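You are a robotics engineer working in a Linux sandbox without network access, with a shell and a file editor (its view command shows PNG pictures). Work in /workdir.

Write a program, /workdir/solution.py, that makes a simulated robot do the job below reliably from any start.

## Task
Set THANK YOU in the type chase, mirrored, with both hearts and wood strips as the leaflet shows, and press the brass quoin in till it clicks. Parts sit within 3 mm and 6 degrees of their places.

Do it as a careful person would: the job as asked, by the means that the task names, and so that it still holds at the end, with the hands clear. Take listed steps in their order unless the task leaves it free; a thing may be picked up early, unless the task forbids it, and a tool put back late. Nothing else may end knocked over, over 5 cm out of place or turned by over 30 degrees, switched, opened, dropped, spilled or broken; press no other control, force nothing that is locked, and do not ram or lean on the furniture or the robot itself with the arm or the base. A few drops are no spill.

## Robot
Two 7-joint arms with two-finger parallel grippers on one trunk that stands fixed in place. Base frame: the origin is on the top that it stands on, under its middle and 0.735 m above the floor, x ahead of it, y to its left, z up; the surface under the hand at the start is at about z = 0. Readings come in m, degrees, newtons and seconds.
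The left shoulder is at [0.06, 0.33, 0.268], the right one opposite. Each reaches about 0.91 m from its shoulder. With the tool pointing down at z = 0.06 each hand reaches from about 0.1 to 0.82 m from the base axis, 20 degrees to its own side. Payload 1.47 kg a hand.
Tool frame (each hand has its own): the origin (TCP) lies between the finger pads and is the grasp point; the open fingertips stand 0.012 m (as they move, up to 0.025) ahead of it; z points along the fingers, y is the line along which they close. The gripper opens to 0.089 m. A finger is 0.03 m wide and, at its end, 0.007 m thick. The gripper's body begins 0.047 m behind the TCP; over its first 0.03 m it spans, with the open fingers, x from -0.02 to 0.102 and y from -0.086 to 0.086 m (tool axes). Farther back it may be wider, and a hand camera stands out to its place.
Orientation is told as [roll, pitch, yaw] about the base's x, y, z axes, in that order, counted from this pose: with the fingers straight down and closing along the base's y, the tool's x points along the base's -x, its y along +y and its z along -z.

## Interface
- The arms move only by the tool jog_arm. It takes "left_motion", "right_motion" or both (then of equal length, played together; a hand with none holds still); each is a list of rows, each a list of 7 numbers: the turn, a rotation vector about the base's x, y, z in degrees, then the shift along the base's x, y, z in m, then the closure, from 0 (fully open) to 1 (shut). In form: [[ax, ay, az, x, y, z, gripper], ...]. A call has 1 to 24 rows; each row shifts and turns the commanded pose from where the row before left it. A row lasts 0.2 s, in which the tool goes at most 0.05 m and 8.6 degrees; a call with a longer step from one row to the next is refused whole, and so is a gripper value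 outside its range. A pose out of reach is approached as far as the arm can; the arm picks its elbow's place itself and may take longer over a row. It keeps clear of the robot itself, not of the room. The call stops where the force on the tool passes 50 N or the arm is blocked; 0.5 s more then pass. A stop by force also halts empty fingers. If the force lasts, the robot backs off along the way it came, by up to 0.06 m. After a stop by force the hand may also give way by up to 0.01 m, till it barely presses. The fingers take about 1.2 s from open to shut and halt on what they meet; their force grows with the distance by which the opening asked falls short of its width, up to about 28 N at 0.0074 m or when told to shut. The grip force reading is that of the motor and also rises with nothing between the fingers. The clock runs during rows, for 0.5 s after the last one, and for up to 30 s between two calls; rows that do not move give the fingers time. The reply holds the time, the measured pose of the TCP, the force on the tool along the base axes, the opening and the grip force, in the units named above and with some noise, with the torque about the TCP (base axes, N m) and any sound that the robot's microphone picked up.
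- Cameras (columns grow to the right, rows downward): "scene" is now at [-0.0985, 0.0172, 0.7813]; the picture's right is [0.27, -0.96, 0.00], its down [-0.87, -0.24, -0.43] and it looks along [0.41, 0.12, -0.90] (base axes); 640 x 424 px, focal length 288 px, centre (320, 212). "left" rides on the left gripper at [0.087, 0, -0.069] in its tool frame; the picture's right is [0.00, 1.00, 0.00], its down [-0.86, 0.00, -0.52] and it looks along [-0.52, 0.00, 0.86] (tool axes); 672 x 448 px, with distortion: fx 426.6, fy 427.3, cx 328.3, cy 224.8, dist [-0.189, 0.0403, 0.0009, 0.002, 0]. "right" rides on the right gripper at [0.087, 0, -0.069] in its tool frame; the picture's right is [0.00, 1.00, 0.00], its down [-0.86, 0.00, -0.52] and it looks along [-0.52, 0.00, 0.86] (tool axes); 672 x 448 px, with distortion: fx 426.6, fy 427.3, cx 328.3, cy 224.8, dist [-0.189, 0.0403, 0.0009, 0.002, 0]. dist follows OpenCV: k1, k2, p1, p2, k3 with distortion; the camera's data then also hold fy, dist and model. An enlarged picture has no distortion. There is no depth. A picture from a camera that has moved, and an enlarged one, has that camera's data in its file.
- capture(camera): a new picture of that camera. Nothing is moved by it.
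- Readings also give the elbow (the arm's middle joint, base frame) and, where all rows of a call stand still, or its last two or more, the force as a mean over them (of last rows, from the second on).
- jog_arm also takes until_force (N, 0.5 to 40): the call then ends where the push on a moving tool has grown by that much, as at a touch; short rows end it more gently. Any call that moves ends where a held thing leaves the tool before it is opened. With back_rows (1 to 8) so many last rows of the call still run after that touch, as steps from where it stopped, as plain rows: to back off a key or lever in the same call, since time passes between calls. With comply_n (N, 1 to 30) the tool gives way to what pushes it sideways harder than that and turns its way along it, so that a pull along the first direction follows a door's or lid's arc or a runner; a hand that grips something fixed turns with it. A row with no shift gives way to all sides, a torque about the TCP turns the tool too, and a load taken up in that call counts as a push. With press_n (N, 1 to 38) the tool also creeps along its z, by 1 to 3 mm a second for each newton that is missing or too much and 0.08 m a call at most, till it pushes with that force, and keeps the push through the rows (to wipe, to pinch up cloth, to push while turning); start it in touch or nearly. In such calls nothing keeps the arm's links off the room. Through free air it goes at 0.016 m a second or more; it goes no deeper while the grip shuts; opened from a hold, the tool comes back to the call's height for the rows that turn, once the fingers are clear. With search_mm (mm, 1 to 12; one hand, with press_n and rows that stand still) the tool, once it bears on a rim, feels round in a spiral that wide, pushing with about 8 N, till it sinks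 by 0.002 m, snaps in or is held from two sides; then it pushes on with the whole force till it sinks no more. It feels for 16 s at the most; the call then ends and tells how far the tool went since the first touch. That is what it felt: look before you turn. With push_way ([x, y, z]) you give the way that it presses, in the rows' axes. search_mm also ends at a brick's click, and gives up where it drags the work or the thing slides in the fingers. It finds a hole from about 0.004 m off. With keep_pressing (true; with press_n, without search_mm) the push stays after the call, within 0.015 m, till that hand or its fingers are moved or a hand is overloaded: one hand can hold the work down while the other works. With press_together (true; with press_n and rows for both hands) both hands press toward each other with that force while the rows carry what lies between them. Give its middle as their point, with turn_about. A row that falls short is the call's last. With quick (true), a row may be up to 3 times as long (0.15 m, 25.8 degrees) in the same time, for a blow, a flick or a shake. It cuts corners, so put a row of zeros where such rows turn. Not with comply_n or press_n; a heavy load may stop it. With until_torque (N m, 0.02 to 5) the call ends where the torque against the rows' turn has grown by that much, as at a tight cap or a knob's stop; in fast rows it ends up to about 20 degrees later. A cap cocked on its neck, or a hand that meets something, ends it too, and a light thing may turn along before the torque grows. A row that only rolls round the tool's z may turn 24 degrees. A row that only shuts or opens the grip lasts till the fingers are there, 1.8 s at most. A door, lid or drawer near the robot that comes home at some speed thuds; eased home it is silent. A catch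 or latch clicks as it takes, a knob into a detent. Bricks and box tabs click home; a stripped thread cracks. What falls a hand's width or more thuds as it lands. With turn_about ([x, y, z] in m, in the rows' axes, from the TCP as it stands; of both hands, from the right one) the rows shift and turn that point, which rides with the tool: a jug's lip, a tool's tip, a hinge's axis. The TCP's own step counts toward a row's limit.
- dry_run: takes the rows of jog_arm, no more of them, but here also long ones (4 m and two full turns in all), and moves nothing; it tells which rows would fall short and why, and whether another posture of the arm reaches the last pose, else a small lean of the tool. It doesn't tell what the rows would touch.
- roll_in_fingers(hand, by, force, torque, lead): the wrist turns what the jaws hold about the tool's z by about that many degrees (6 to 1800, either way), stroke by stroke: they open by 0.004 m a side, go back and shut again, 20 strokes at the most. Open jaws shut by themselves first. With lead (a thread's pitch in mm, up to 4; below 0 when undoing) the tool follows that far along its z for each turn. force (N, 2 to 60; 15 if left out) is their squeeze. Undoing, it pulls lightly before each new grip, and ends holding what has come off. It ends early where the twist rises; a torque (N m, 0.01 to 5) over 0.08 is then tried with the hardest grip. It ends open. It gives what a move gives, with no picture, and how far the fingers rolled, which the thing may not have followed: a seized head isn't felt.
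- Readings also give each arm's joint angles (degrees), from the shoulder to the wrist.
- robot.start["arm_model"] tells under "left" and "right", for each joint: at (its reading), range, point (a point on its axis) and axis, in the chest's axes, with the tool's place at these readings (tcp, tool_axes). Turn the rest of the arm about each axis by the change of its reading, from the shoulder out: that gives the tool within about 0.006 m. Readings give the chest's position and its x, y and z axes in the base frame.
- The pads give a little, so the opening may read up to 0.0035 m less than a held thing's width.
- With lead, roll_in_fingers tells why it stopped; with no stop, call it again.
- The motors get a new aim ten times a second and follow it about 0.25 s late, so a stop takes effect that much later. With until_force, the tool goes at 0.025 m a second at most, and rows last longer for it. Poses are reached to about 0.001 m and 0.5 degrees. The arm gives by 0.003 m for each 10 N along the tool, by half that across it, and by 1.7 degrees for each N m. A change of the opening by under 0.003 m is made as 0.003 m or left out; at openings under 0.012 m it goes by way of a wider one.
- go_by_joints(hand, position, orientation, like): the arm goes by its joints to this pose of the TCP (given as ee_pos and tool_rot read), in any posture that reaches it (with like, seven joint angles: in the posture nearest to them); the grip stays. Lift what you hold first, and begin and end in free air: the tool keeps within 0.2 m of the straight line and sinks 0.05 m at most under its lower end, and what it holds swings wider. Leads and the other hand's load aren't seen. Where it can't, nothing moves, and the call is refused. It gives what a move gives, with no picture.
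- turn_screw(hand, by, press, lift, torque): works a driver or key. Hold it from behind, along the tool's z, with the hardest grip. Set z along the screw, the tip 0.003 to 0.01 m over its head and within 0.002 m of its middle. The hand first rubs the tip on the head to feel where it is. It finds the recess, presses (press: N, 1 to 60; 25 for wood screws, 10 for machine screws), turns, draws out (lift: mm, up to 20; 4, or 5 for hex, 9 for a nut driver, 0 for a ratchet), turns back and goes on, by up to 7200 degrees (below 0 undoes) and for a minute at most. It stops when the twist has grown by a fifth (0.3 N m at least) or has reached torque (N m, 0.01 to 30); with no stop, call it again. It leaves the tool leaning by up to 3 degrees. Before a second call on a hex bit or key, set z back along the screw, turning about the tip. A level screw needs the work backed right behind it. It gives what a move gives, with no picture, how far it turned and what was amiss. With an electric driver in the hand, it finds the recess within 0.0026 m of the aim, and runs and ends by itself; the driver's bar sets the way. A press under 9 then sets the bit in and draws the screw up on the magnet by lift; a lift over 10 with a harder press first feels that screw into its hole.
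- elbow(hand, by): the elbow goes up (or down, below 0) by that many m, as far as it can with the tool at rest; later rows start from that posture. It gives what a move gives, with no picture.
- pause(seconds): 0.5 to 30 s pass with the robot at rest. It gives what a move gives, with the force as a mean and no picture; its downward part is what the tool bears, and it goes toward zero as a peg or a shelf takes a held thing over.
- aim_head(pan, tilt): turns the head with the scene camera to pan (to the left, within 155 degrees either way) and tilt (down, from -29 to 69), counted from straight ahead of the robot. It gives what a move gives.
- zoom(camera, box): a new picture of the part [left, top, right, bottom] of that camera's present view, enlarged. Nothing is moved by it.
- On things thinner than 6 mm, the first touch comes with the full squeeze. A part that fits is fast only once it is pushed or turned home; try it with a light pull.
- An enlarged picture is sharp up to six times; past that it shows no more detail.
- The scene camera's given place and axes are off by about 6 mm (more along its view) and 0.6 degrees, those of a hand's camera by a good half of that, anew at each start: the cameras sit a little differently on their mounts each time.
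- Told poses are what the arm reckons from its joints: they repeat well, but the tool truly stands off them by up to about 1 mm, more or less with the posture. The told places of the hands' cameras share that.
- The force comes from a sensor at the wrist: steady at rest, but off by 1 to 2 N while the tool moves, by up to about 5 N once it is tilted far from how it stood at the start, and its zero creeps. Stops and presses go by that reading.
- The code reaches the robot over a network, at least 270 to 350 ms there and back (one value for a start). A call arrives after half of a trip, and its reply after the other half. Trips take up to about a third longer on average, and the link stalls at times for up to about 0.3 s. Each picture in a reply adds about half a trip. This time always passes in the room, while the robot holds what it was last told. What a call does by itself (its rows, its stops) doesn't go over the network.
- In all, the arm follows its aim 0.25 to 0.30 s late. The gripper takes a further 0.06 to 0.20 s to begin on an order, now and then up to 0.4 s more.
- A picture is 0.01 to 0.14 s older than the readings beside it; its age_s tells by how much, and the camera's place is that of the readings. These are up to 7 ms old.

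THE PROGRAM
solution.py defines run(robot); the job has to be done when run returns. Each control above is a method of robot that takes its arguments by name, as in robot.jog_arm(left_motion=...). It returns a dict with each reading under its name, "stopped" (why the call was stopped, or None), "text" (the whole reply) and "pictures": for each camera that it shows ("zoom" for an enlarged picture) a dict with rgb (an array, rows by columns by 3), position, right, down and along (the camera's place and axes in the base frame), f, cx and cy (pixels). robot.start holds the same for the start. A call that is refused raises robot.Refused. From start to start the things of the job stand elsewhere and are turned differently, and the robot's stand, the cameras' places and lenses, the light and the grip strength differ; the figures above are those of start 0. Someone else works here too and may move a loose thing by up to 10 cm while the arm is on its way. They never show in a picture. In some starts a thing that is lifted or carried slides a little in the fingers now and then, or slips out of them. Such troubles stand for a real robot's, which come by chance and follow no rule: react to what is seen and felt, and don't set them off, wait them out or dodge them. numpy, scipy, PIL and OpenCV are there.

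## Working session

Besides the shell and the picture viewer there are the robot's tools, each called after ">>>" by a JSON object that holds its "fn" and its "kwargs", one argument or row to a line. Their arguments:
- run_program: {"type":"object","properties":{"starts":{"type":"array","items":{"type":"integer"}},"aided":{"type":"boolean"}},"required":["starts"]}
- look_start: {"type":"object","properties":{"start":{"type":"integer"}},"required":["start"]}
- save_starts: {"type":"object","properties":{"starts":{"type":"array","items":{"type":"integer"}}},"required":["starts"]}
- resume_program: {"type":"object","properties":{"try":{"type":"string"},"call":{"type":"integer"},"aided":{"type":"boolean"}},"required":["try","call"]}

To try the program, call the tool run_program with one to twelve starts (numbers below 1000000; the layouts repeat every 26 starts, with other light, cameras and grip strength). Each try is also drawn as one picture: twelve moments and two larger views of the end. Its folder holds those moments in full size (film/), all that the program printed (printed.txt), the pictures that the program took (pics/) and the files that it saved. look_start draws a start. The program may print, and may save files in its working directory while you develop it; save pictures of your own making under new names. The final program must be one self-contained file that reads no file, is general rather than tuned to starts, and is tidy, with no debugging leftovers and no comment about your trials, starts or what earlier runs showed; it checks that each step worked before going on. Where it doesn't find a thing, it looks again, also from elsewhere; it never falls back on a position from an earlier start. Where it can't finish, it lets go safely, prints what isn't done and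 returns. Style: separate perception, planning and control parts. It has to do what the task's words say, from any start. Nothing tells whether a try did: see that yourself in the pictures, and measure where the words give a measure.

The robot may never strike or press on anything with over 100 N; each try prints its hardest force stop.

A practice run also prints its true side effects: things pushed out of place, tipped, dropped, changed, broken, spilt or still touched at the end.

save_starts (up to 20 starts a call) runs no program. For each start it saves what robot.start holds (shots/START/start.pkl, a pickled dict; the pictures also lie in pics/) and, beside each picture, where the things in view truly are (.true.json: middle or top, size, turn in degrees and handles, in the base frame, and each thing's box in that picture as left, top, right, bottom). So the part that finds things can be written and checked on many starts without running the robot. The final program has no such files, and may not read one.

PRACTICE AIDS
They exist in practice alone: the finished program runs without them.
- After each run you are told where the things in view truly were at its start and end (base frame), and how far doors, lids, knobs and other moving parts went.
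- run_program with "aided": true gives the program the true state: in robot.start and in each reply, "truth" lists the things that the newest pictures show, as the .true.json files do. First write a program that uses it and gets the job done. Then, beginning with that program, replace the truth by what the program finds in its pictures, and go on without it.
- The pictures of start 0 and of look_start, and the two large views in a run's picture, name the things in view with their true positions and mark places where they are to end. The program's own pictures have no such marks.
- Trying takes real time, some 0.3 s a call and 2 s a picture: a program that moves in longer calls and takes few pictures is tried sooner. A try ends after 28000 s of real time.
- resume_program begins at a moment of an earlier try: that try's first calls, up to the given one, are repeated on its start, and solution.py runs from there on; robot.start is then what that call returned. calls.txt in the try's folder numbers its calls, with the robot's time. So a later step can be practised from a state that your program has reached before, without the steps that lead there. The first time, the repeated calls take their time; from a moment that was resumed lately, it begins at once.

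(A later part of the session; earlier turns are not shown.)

View /workdir/pics/a.png

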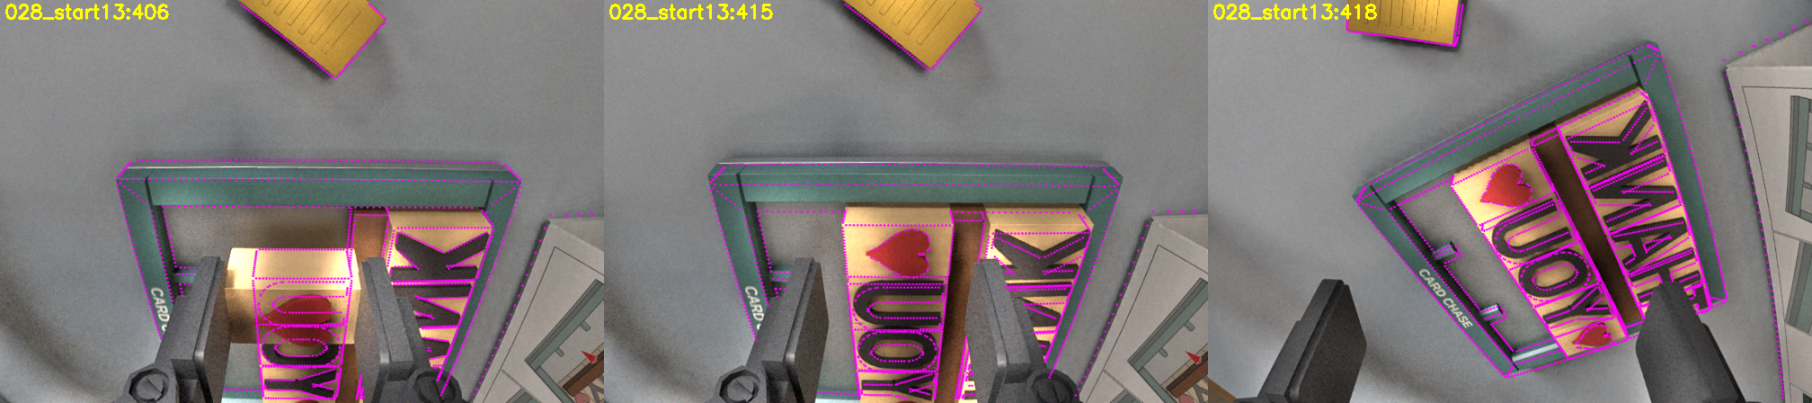

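```bash
cd /workdir; cat src/30_kin.py src/31_paths.py
```

```text
# =============================================================================
# Planning: kinematics and clearances
# =============================================================================

SHOULDER = {"left": np.array([0.06, 0.33, 0.268]), "right": np.array([0.06, -0.33, 0.268])}
MIRROR = {"left": np.array([-1, 1, -1, 1, -1, 1, -1.0]), "right": np.ones(7)}
JOINT_LOW = np.radians([-175, -116, -175, -3, -175, -95, -175])
JOINT_HIGH = np.radians([175, 118, 175, 181, 175, 178, 175])
LINK_OFFSETS = np.array([[0, 0, 0], [0, 0, 0], [0, 0, 0], [0.0525, 0, 0.293],
                         [-0.0775, 0, 0.3425], [0, 0, 0], [-0.076, 0, 0.247]])
FLANGE_TO_TOOL = np.array([-1, -1, 1.0])
TOOL_DOWN = np.diag([-1.0, 1, -1, 1])

# Capsules (link, from, to, radius) of the right arm.
# Link -1 is its fixed column, with the room around it that the robot itself keeps free.
LINK_CAPSULES = [
    (-1, (0.01, 0, -0.16), (0.01, 0, -0.07), 0.052),
    (-1, (-0.015, 0, -0.205), (0.015, 0, -0.205), 0.07),
    (-1, (0, 0, -0.29), (0, 0, -0.29), 0.068),
    (-1, (-0.075, 0, -0.24), (-0.06, 0, -0.24), 0.022),
    (0, (0, -0.015, 0), (0, 0.02, 0), 0.05),
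    (1, (0, 0.08, 0), (0, 0.08, 0.13), 0.046),
    (1, (0, 0.04, 0.135), (0, 0, 0.135), 0.046),
    (1, (0, 0, 0.17), (0, 0, 0.2), 0.044),
    (2, (0.015, 0.005, 0.23), (0.0525, 0.02, 0.293), 0.046),
    (3, (0, -0.02, 0), (0, -0.08, 0), 0.045),
    (3, (-0.025, -0.075, 0.025), (-0.0775, -0.055, 0.075), 0.042),
    (3, (-0.0775, -0.02, 0.09), (-0.0775, 0, 0.18), 0.04),
    (4, (0, -0.015, -0.13), (0, -0.05, -0.07), 0.035),
    (4, (0, -0.05, -0.035), (0, -0.05, 0), 0.035),
    (5, (0, -0.015, 0), (0, 0.02, 0), 0.037),
    (5, (-0.04, 0.005, 0.005), (-0.04, 0.005, 0.03), 0.04),
    (5, (-0.076, 0, 0), (-0.076, 0, 0.08), 0.04),
]
HEAD_POST_CAPSULES = [
    ((0, 0, 0), (0, 0, 0.025), 0.052),
    ((0.045, 0, 0.1), (-0.1, 0, 0.1), 0.028),
    ((-0.012, 0, 0.12), (-0.13, 0, 0.7), 0.022),
    ((-0.14, 0, 0.76), (-0.13, 0, 0.8), 0.07),
]


def capsule_spheres(start, end, radius):
    count = int(np.ceil(np.linalg.norm(np.subtract(end, start)) / (0.8 * radius))) + 1
    return np.c_[np.linspace(start, end, count), np.full(count, radius)]


LINK_SPHERES = np.vstack([capsule_spheres(*c[1:]) for c in LINK_CAPSULES])
LINK_OF_SPHERE = np.concatenate([[c[0]] * len(capsule_spheres(*c[1:])) for c in LINK_CAPSULES])
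HEAD_POST = np.vstack([capsule_spheres(*c) for c in HEAD_POST_CAPSULES])


def palm_spheres(opening):
    """Spheres around the gripper's body and its camera, in the tool frame."""
    knuckle = (0.041 + 0.42 * opening, -0.049 - 0.4 * max(opening - 0.045, 0))
    spheres = [(0.094, 0, -0.083, 0.023), (0.06, 0, -0.11, 0.012),
               (-0.045, 0, -0.097, 0.022), (-0.045, 0, -0.113, 0.022)]
    for side in (1, -1):
        spheres += [(0, side * 0.02, z, 0.036) for z in (-0.085, -0.11, -0.135)]
        spheres += [(x, side * 0.035, -0.065, 0.018) for x in (-0.011, 0.011)]
        spheres += [(0, side * knuckle[0], knuckle[1], 0.012), (0, side * 0.04, -0.18, 0.014),
                    (0, side * (opening / 2 + 0.009), fingertip(opening) - 0.046, 0.015)]
    return np.array(spheres)


def hand_spheres(opening):
    fingers = block_of(both(0.008), both(opening / 2 + 0.005), fingertip(opening) - np.array([0.008, 0.026]))
    return np.vstack([palm_spheres(opening), np.c_[fingers, np.full(len(fingers), 0.009)]])


def turns(angles, axis):
    """Rotation matrices about y (axis 1) or z (axis 2) for an array of angles."""
    c, s = np.cos(angles), np.sin(angles)
    one, nil = np.ones_like(c), np.zeros_like(c)
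    entries = [c, -s, nil, s, c, nil, nil, nil, one] if axis == 2 else [c, nil, s, nil, one, nil, -s, nil, c]
    return np.stack(entries, -1).reshape(np.shape(angles) + (3, 3))


def link_frames(hand, postures):
    """Origins and axes of the column, the six links and the tool for N postures."""
    axes = [np.broadcast_to(np.eye(3), (len(postures), 3, 3))]
    origins = [np.broadcast_to(SHOULDER[hand], (len(postures), 3))]
    for joint in range(7):
        origins.append(origins[-1] + axes[-1] @ LINK_OFFSETS[joint])
        axes.append(axes[-1] @ turns(postures[:, joint], 1 if joint % 2 else 2))
    axes[-1] = axes[-1] * FLANGE_TO_TOOL
    return np.stack(origins, 1), np.stack(axes, 1)


def tool_pose(hand, posture):
    origins, axes = link_frames(hand, posture[None])
    pose = np.eye(4)
    pose[:3, :3], pose[:3, 3] = axes[0, -1], origins[0, -1]
    return pose


def within_limits(postures):
    return ((postures > JOINT_LOW + 4 * DEG) & (postures < JOINT_HIGH - 4 * DEG)).all(-1)


def all_postures(hand, pose):
    """Postures that reach a tool pose, one family for each angle of the last joint."""
    outward = pose[:2, 3] - SHOULDER[hand][:2]
    upright = np.arctan2(outward[1], outward[0]) - yaw_of(pose)
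    q7 = (upright + np.radians(np.arange(0, 360, 3)) + np.pi) % (2 * np.pi) - np.pi
    wrist_axes = (pose[:3, :3] * FLANGE_TO_TOOL) @ turns(-q7, 2)
    wrist = pose[:3, 3] - wrist_axes @ LINK_OFFSETS[6] - SHOULDER[hand]
    upper, fore = LINK_OFFSETS[3], LINK_OFFSETS[4]
    cosine = ((wrist ** 2).sum(1) - upper @ upper - fore @ fore) / (
        2 * np.linalg.norm(upper) * np.linalg.norm(fore))
    q4 = np.arccos(cosine.clip(-1, 1)) + np.arctan2(upper[0], upper[2]) - np.arctan2(fore[0], fore[2])
    in_fore = np.einsum("nji,j->ni", turns(q4, 1), upper) + fore
    in_wrist = np.einsum("nji,nj->ni", wrist_axes, wrist)
    radius = np.hypot(in_wrist[:, 0], in_wrist[:, 2]) + 1e-9
    solvable = (abs(cosine) < 1) & (abs(in_fore[:, 2]) < radius)
    found = []
    for wrist_way, shoulder_way in itertools.product((1, -1), repeat=2):
        q6 = (np.arctan2(-in_wrist[:, 0], in_wrist[:, 2])
              + wrist_way * np.arccos((in_fore[:, 2] / radius).clip(-1, 1)))
        bent = np.einsum("nij,nj->ni", turns(q6, 1), in_wrist)
        q5 = np.arctan2(in_fore[:, 1], in_fore[:, 0]) - np.arctan2(bent[:, 1], bent[:, 0])
        m = shoulder_way * wrist_axes @ turns(-q6, 1) @ turns(-q5, 2) @ turns(-q4, 1)
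        q = np.stack([np.arctan2(m[:, 1, 2], m[:, 0, 2]),
                      shoulder_way * np.arccos((shoulder_way * m[:, 2, 2]).clip(-1, 1)),
                      np.arctan2(m[:, 2, 1], -m[:, 2, 0]), q4, q5, q6, q7], 1)
        q = (q + np.pi) % (2 * np.pi) - np.pi
        q[:, 3] = q4
        found.append(q[solvable & within_limits(q)])
    return np.concatenate(found)


def upright_posture(hand, bearing, reach, height, last_joint):
    """The posture with the tool straight down and the elbow in the plane of the arm."""
    upper, fore, tool = LINK_OFFSETS[3], LINK_OFFSETS[4], LINK_OFFSETS[6]
    out, up = reach + tool[0], height + tool[2] - SHOULDER[hand][2]
    a, b = np.linalg.norm(upper), np.linalg.norm(fore)
    c = min(np.hypot(out, up), a + b - 0.01)
    upper_bend, fore_bend = np.arctan2(upper[0], upper[2]), np.arctan2(fore[0], fore[2])
    q4 = np.arccos((c * c - a * a - b * b) / (2 * a * b)) + upper_bend - fore_bend
    q2 = np.arctan2(out, up) - np.arccos((a * a + c * c - b * b) / (2 * a * c)) - upper_bend
    return np.array([bearing, q2, 0, q4, 0, np.pi - q2 - q4, last_joint])


def arm_spheres(hand, postures, in_tool):
    """Centres (N x M x 3), radii and link numbers of an arm's spheres; the hand is link 6."""
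    local = np.vstack([LINK_SPHERES * [1, MIRROR[hand][0], 1, 1], in_tool])
    links = np.r_[LINK_OF_SPHERE, np.full(len(in_tool), 6)]
    origins, axes = link_frames(hand, postures)
    centres = origins[:, links + 1] + np.einsum("nmij,mj->nmi", axes[:, links + 1], local[:, :3])
    return centres, local[:, 3], links


def sphere_gaps(centres, radii, other_centres, other_radii):
    """The smallest gap between two sets of spheres, for each posture."""
    squared = ((centres ** 2).sum(-1)[..., None] + (other_centres ** 2).sum(-1)[..., None, :]
               - 2 * centres @ np.swapaxes(other_centres, -1, -2))
    return (np.sqrt(squared.clip(0)) - radii[:, None] - other_radii).min((-1, -2))


# =============================================================================
# Planning: postures and routes
# =============================================================================

FULL_OPENING = 0.0889
ABOVE_PARTS = 0.036     # a hand that keeps above this passes over the type in the chase
ABOVE_LEAFLETS = 0.29
LEAST_GAP = 5 * MM
USUAL_GAP = 15 * MM
STAND_DOUBT = 7 * MM    # how far a leaflet may be from where it was seen
LEVERS = np.array([0.55, 0.55, 0.35, 0.5, 0.28, 0.28, 0.11])
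PARKED = {hand: upright_posture(hand, -MIRROR[hand][0] * 165 * DEG, 0.36, 0.35, 0) for hand in HANDS}


class Space:
    """The room that an arm has among the leaflets, the head's post, the other arm and its own links."""

    def __init__(self, hand, stands, opening, load=(), other_posture=None, floor=ABOVE_PARTS):
        self.hand, self.stands, self.floor = hand, stands, floor
        self.in_tool = np.vstack([hand_spheres(opening), np.reshape(load, (-1, 4))])
        other_posture = PARKED[OTHER[hand]] if other_posture is None else other_posture
        centres, radii, _ = arm_spheres(OTHER[hand], other_posture[None], hand_spheres(FULL_OPENING))
        self.fixed = np.vstack([HEAD_POST, np.c_[centres[0], radii]])

    def measure(self, postures):
        """For each posture, its smallest gap and the height of its lowest point."""
        centres, radii, links = arm_spheres(self.hand, postures, self.in_tool)
        outer = links >= 2
        gaps = [sphere_gaps(centres[:, outer], radii[outer], self.fixed[:, :3], self.fixed[:, 3])]
        gaps += [(stand.distances(centres[:, outer]) - radii[outer]).min(1) - STAND_DOUBT for stand in self.stands]
        heights = centres[..., 2] - radii.clip(0)
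        gaps.append(heights[:, outer & (links < 6)].min(1) - self.floor)
        for link in range(3, 7):
            own, inner = links == link, links <= link - 3
            gaps.append(sphere_gaps(centres[:, own], radii[own], centres[:, inner], radii[inner]))
        return np.min(gaps, axis=0), heights[:, outer].min(1)

    def reach(self, hover, poses, near=None):
        """The best posture for a hover pose from which the tool can go on to nearby poses, and its cost."""
        postures = all_postures(self.hand, hover)
        costs = (0.4 * abs(postures[:, 2]) + abs(postures[:, 4])
                 + 4 * (abs(postures[:, 6]) - 150 * DEG).clip(0) + 2 * (20 * DEG - abs(postures[:, 3])).clip(0))
        if near is not None:
            costs += abs(postures - near)[:, 2:6].sum(1)
        others = [all_postures(self.hand, pose) for pose in poses]
        if not all(map(len, [postures, *others])):
            return None, np.inf
        best = None, np.inf
        for batch in np.array_split(np.argsort(costs), 1 + len(costs) // 12):
            if costs[batch[0]] > best[1]:
                break
            gaps = self.measure(postures[batch])[0]
            for options in others:
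                changes = cdist(postures[batch] * LEVERS, options * LEVERS)
                gaps = np.minimum(gaps, self.measure(options[changes.argmin(1)])[0])
                gaps[changes.min(1) > 0.2] = 0
            total = np.where(gaps > LEAST_GAP, costs[batch] + 40 * (0.03 - gaps).clip(0), np.inf)
            if total.min() < best[1]:
                best = postures[batch[total.argmin()]], total.min()
        return best

    def waypoints(self, start, goal, ceiling, random):
        """Postures through which a route might lead."""
        height = (tool_pose(self.hand, goal)[2, 3] + 5 * MM, max(ceiling, self.floor + 0.1))
        ranges = np.array([(-170 * DEG, 170 * DEG), (0.2, 0.7), height, (-165 * DEG, 165 * DEG)])
        places = random.uniform(*ranges.T, (300, 4))
        places[:150, 2] = height[0]
        upright = [upright_posture(self.hand, *place) for place in places]
        between = start + random.uniform(-0.3, 1.3, (400, 1)).clip(0, 1) * (goal - start)
        scattered = between + random.normal(size=(400, 7)) * random.uniform(0.01, 0.16, (400, 1)) / LEVERS
        postures = np.vstack([upright, scattered])
        return postures[within_limits(postures)]

    def route(self, start, goal, ceiling=0.45):
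        """Postures from start to goal with free straight moves between them, or None."""
        ends = np.array([start, goal])
        end_gaps, end_heights = self.measure(ends)
        ceiling = max(ceiling, end_heights.max() + 0.02)

        def free(postures):
            """Close to a tight end, a posture may be as tight as that."""
            gaps, heights = self.measure(postures)
            growth = 0.1 * (cdist(postures * LEVERS, ends * LEVERS) - 0.05).clip(0) - MM
            return ((gaps > (end_gaps + growth).min(1).clip(max=USUAL_GAP)) & (heights < ceiling)
                    & (heights > (end_heights + growth).min(1).clip(max=self.floor)))

        def joined(a, b):
            postures = np.linspace(a, b, int(abs(b - a) @ LEVERS / 0.015) + 3)
            return free(postures[1::6]).all() and free(postures).all()

        if joined(start, goal):
            return [goal]
        nodes, random = np.array([start, goal]), np.random.default_rng(0)
        for _ in range(3):
            postures = self.waypoints(start, goal, ceiling, random)
            nodes = np.vstack([nodes, postures[free(postures)]])
            path = cheapest_path(nodes, joined)
            if path:
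                return shortened(path, joined)
        return None


def cheapest_path(nodes, joined):
    """A path from the first node to the second; moves are only checked once a path would use them."""
    costs = cdist(nodes * LEVERS, nodes * LEVERS) ** 2
    costs[costs > np.sort(costs, axis=1)[:, min(25, len(nodes) - 1), None]] = 0
    checked = set()
    for _ in range(80):
        previous = dijkstra(costs, directed=False, indices=1, return_predecessors=True)[1]
        if previous[0] < 0:
            break
        path = [0]
        while path[-1] != 1:
            path.append(previous[path[-1]])
        moves = set(itertools.pairwise(path))
        blocked = [(a, b) for a, b in moves - checked if not joined(nodes[a], nodes[b])]
        if not blocked:
            return list(nodes[path])
        checked |= moves
        for a, b in blocked:
            costs[a, b] = costs[b, a] = 0
    return None


def shortened(path, joined):
    """The path without its start and without the postures that it can skip."""
    here, kept = 0, []
    while here < len(path) - 1:
        here = next(k for k in range(len(path) - 1, here, -1) if k == here + 1 or joined(path[here], path[k]))
        kept.append(path[here])
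    return kept
```

```bash
cd /workdir && wc -l src/*.py && cat src/00_head.py src/10_models.py
```

```text
    95 src/00_head.py
   222 src/10_models.py
   207 src/20_see.py
   252 src/21_find.py
   110 src/22_fallen.py
   155 src/23_world.py
   159 src/30_kin.py
   133 src/31_paths.py
   125 src/32_grips.py
   221 src/33_plan.py
   127 src/40_arm.py
   140 src/41_look.py
   281 src/42_job.py
  2227 total
"""Set THANK YOU in the type chase and lock it with the quoin.

The program has four parts:
  models      shapes of the parts and the leaflet's layout
  perception  finds things in pictures by fitting those shapes
  planning    kinematics, clearances, paths and grasps
  control     arm motions and the steps of the job

Lengths are in metres, angles in radians and poses are 4 x 4 matrices.
"""
import contextlib
import functools
import itertools
from dataclasses import dataclass

import cv2
import numpy as np
from scipy.optimize import least_squares
from scipy.sparse.csgraph import dijkstra
from scipy.spatial import ConvexHull
from scipy.spatial.distance import cdist
from scipy.spatial.transform import Rotation

MM = 0.001
DEG = np.pi / 180
HANDS = ("left", "right")
OTHER = {"left": "right", "right": "left"}


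class Setback(Exception):
    """A step did not work; it may be tried again."""


class Slip(Setback):
    """A part has moved in the fingers, or has left them."""


class Failure(Exception):
    """The job cannot go on."""


def pose_of(xyz=(0, 0, 0), yaw=0.0, pitch=0.0, roll=0.0):
    pose = np.eye(4)
    pose[:3, :3] = Rotation.from_euler("xyz", [roll, pitch, yaw]).as_matrix()
    pose[:3, 3] = xyz
    return pose


def nudge(vector):
    """The pose for a shift (first three numbers) and a rotation vector."""
    pose = np.eye(4)
    pose[:3, :3] = Rotation.from_rotvec(vector[3:]).as_matrix()
    pose[:3, 3] = vector[:3]
    return pose


def as_vector(pose):
    return np.r_[pose[:3, 3], Rotation.from_matrix(pose[:3, :3]).as_rotvec()]


def inverse(pose):
    return np.linalg.inv(pose)


def shifted(pose, x=0.0, y=0.0, z=0.0):
    """The pose moved along the axes of the frame that it is given in."""
    return pose_of((x, y, z)) @ pose


def apply(pose, points):
    return np.asarray(points) @ pose[:3, :3].T + pose[:3, 3]


def yaw_of(pose):
    return np.arctan2(pose[1, 0], pose[0, 0])


def tilt_of(pose):
    return np.arccos(np.clip(pose[2, 2], -1, 1))


def level(pose, height=0.0):
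    """The nearest pose that lies flat at that height."""
    return pose_of((*pose[:2, 3], height), yaw_of(pose))


def apart(a, b):
    """Horizontal distance between two poses."""
    return np.linalg.norm(a[:2, 3] - b[:2, 3])


def unit(vectors):
    return vectors / (np.linalg.norm(vectors, axis=-1, keepdims=True) + 1e-12)


# =============================================================================
# Models
# =============================================================================

# A tint weighs red, green and blue so that the sum is about 1 higher on a material than beside it.
ANY_TINT = (0, 0, 0)
WOOD_TINT = (3.3, 0, -3.3)
INK_TINT = (0, -3.3, 2)
GREEN_TINT = (-8, 7.6, 0)
BLACK_TINT = (-0.7, -0.7, -0.7)


def block_of(x, y, z):
    """Corners of a box from its ranges along the three axes."""
    return np.array(list(itertools.product(x, y, z)), float)


def both(half):
    return -half, half


def faces_of(corners):
    """Planes (normal, offset) of the convex solid with these corners."""
    planes = ConvexHull(corners).equations
    return planes[np.unique(planes.round(6), axis=0, return_index=True)[1]]


def solid_edges(corners):
    """Edges of a convex solid as (start, end, one face's normal, the other's)."""
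    hull = ConvexHull(corners)
    normals = hull.equations[:, :3]
    return [(*corners[np.delete(hull.simplices[face], k)], normals[face], normals[other])
            for face, others in enumerate(hull.neighbors) for k, other in enumerate(others)
            if face < other and normals[face] @ normals[other] < 0.9999]


def relief_edges(outline, bottom, top):
    """Edges of a raised letter whose outline runs clockwise."""
    edges = []
    for a, b in zip(outline, np.roll(outline, -1, axis=0)):
        side = unit(np.array([a[1] - b[1], b[0] - a[0], 0]))
        edges += [(np.r_[a, z], np.r_[b, z], side, np.array([0, 0, up])) for z, up in ((bottom, -1), (top, 1))]
    return edges


class Shape:
    """A rigid thing, made of convex solids, with its origin in the middle of its foot.

    Its edges are kept as rows of sample points. One shows as an outline where
    one of its two faces is turned to the camera and the other away from it.
    """

    def __init__(self, name, solids, tint, spacing, glyph=(), reversible=True):
        self.name, self.glyph, self.reversible = name, glyph, reversible
        self.solids = [faces_of(corners) for corners in solids]
        self.corners = np.vstack(solids)
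        self.size = np.ptp(self.corners, axis=0)
        edges = [(*edge, tint) for corners in solids for edge in solid_edges(corners)]
        for outline in glyph:
            edges += [(*edge, INK_TINT) for edge in relief_edges(outline, self.size[2], self.size[2] + RELIEF)]
        samples = []
        for start, end, *rest in edges:
            count = max(1, int(np.linalg.norm(end - start) / spacing))
            samples += [(point, unit(end - start), *rest) for point in np.linspace(start, end, count + 2)[1:-1]]
        self.samples = np.array(samples, float)

    def inked(self, points):
        """Which points on the shape belong to its letter."""
        cell, half = 0.5 * MM, 50
        outlines = [(outline / cell + half).round().astype(np.int32) for outline in self.glyph]
        canvas = cv2.fillPoly(np.zeros((2 * half, 2 * half), np.uint8), outlines, 1)
        column, row = (points[:, :2] / cell + half).round().clip(0, 2 * half - 1).astype(int).T
        return (canvas[row, column] > 0) & (points[:, 2] > self.size[2] - cell)

    def skin(self, spacing):
        """Patches all over the shape's box: their middles, and their normals scaled to their areas."""
        counts = np.ceil(self.size / spacing)
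        cell = self.size / counts
        ticks = [(np.arange(count) + 0.5) * step - size / 2 for count, step, size in zip(counts, cell, self.size)]
        middles, normals = [], []
        for axis, side in itertools.product(range(3), (1, -1)):
            face = block_of(*[[side * self.size[k] / 2] if k == axis else ticks[k] for k in range(3)])
            middles.append(face + [0, 0, self.size[2] / 2])
            normals.append(np.tile(side * np.eye(3)[axis] * cell.prod() / cell[axis], (len(face), 1)))
        return np.vstack(middles), np.vstack(normals)


@dataclass(eq=False)
class Thing:
    shape: Shape
    pose: np.ndarray
    support: float = 1.0    # share of its outline that a picture bore out

    def distances(self, points):
        """At least how far points are from the thing."""
        local = apply(inverse(self.pose), points)
        return np.min([(local @ faces[:, :3].T + faces[:, 3]).max(-1) for faces in self.shape.solids], axis=0)

    @property
    def corners(self):
        return apply(self.pose, self.shape.corners)

    @property
    def centre(self):
        return apply(self.pose, [0, 0, self.shape.size[2] / 2])

    @property
    def bottom(self):
        return self.corners[:, 2].min()

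    @property
    def top(self):
        return self.corners[:, 2].max() + (RELIEF if self.shape.glyph else 0)

    def likenesses(self):
        """The poses in which the thing looks as it does now."""
        return [self.pose, self.pose @ pose_of(yaw=np.pi)] if self.shape.reversible else [self.pose]


def mirrored(right_half):
    return list(right_half) + [(-x, y) for x, y in right_half[::-1] if x > 1e-6]


def fourfold(quarter):
    return mirrored(list(quarter) + [(x, -y) for x, y in quarter[::-1]])


def arc(half_width, rise, base):
    return [(half_width * np.sin(a), base + rise * np.cos(a)) for a in np.linspace(0, np.pi / 2, 7)]


def type_block(name, width, outlines, reversible=False):
    body = block_of(both(width / 2), both(BLOCK_LENGTH / 2 / MM), (0, 20)) * MM
    return Shape(name, [body], WOOD_TINT, 1.5 * MM, [np.array(o) * MM for o in outlines], reversible)


def chase_solids():
    wall = [(0, 0), (0, 18), (12.5, 18), (14, 15), (14, 8)]
    solids = []
    for side in (1, -1):
        solids.append([(side * (87 - inset), end * (83.5 - inset), z) for inset, z in wall for end in (1, -1)])
        solids.append([(end * (87 - inset), side * (83.5 - inset), z) for inset, z in wall for end in (1, -1)])
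        solids.append([(side * x, y, z) for y in (-69.5, -55.5)
                       for x, z in ((24.6, 8), (24.6, 9), (26.6, 13), (32.9, 13), (32.9, 8))])
    return [np.array(solid) * MM for solid in solids]


def stand_solids():
    """A leaflet's leaning board, its foot plate and the two gussets between them."""
    board = [(-96.5, 1), (55, 265), (57, 264), (-94.5, 0)]
    plate = [(-94, 0), (-94, 2), (96.5, 2), (96.5, 0)]
    gusset = [(-93, 2), (26, 210), (84, 2)]
    prisms = [(board, both(210)), (plate, both(210)), (gusset, (-121, -119)), (gusset, (119, 121))]
    return [np.array([(x, y, z) for x in ends for y, z in side]) * MM for side, ends in prisms]


def fingertip(opening):
    """How far the fingertips stand ahead of the TCP; they move on an arc."""
    return np.sqrt(0.0549 ** 2 - (opening / 2 - 0.009) ** 2) - 0.030


def fingers_shape(opening):
    """Both fingers in the tool frame: each a pad, a plate and a rib behind it."""
    layers = [(14.6, 0, 2, 1, 38, 2.6), (16, 2, 6.9, 0, 40, 3.4), (7.7, 6.9, 14, 10.4, 55, 1)]
    solids = []
    for (half, inner, outer, short, length, radius), side in itertools.product(layers, (1, -1)):
        corner = [(half - radius + x, y - short) for x, y in arc(radius, radius, -radius)[::2]]
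        outline = mirrored(corner + [(half, -length)])
        solid = np.array([(x, y, z) for x, z in outline for y in (inner, outer)]) * MM
        solids.append((solid + [0, opening / 2, fingertip(opening)]) * [1, side, 1])
    return Shape("fingers", solids, BLACK_TINT, 1.0 * MM)


RELIEF = 2.5 * MM
BLOCK_LENGTH = 42 * MM
CHASE_FLOOR = 8 * MM
CHASE_RIM = 18 * MM
CHASE_INSIDE = np.array([146, 139]) * MM

BLOCKS = {shape.name: shape for shape in (
    type_block("T", 26, [mirrored([(11.1, 19.1), (11.1, 12.8), (3.15, 12.8), (3.15, -19.1)])]),
    type_block("H", 29, [fourfold([(6.3, 3.1), (6.3, 19.1), (12.5, 19.1)])], reversible=True),
    type_block("A", 32, [mirrored([(4.3, 19.1), (14.2, -19.1), (7.7, -19.1), (5.8, -11.7)]),
                         [(0, 10.4), (-4.2, -5.3), (4.2, -5.3)]]),
    type_block("N", 30, [[(-13.1, 19.1), (-6.8, 19.1), (-6.8, -6.3), (6.4, 19.1), (13.1, 19.1), (13.1, -19.1),
                          (6.8, -19.1), (6.8, 6.3), (-6.4, -19.1), (-13.1, -19.1)]], reversible=True),
    type_block("K", 28, [[(5.7, 19.1), (12.1, 19.1), (12.1, -19.1), (5.7, -19.1), (5.7, -7.7), (-5.6, -19.1),
                          (-12.6, -19.1), (-1.3, 2.7), (-12.3, 19.1), (-4.6, 19.1), (5.7, 3.6)]]),
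    type_block("Y", 31, [mirrored([(0, 5.8), (6.9, 19.1), (14, 19.1), (3.1, -1.8), (3.1, -19.1)])]),
    type_block("O", 33, [fourfold(arc(14.6, 13.8, 5.3)), fourfold(arc(8.2, 7.7, 5.1))[::-1]], reversible=True),
    type_block("U", 29, [mirrored(arc(6.3, -6, -6.9) + [(6.3, 19.1), (12.6, 19.1)] + arc(12.6, -12.1, -7.1)[::-1])]),
    type_block("heart", 26, [mirrored([(0, 7.5), (2, 11), (5.1, 12.3), (8.2, 11.5), (10.4, 8.8), (11.1, 5.2),
                                       (10.1, 1.4), (7.4, -2.4), (2.6, -7.4), (0, -11.4)])]),
)}
STRIP = Shape("strip", [block_of(both(72), both(7), (0, 12)) * MM], WOOD_TINT, 1.5 * MM)
QUOIN = Shape("quoin", [np.vstack([block_of(both(24), both(13), (5, 16)),
                                   block_of(both(24), both(10.5), [0])]) * MM], ANY_TINT, 1.0 * MM)
PARTS = [*BLOCKS.values(), STRIP, QUOIN]
CHASE = Shape("chase", chase_solids(), GREEN_TINT, 2.5 * MM, reversible=False)
STAND = Shape("leaflet", stand_solids(), ANY_TINT, 8 * MM, reversible=False)


def leaflet_layout():
    """The parts in the order of the leaflet, posed in the chase, whose lugs lie toward -y.

    Type is set mirrored, so each line begins at the right wall.
    """
    slots, back = [], CHASE_INSIDE[1] / 2
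    for line in (("T", "H", "A", "N", "K"), ("heart", "Y", "O", "U", "heart")):
        right = CHASE_INSIDE[0] / 2
        for name in line:
            width = BLOCKS[name].size[0]
            slots.append(Thing(BLOCKS[name], pose_of((right - width / 2, back - BLOCK_LENGTH / 2, CHASE_FLOOR))))
            right -= width
        back -= BLOCK_LENGTH + STRIP.size[1]
        slots.append(Thing(STRIP, pose_of((0, back + STRIP.size[1] / 2, CHASE_FLOOR))))
    return slots + [Thing(QUOIN, pose_of((0, (back - CHASE_INSIDE[1] / 2) / 2, CHASE_FLOOR)))]


SLOTS = leaflet_layout()
```

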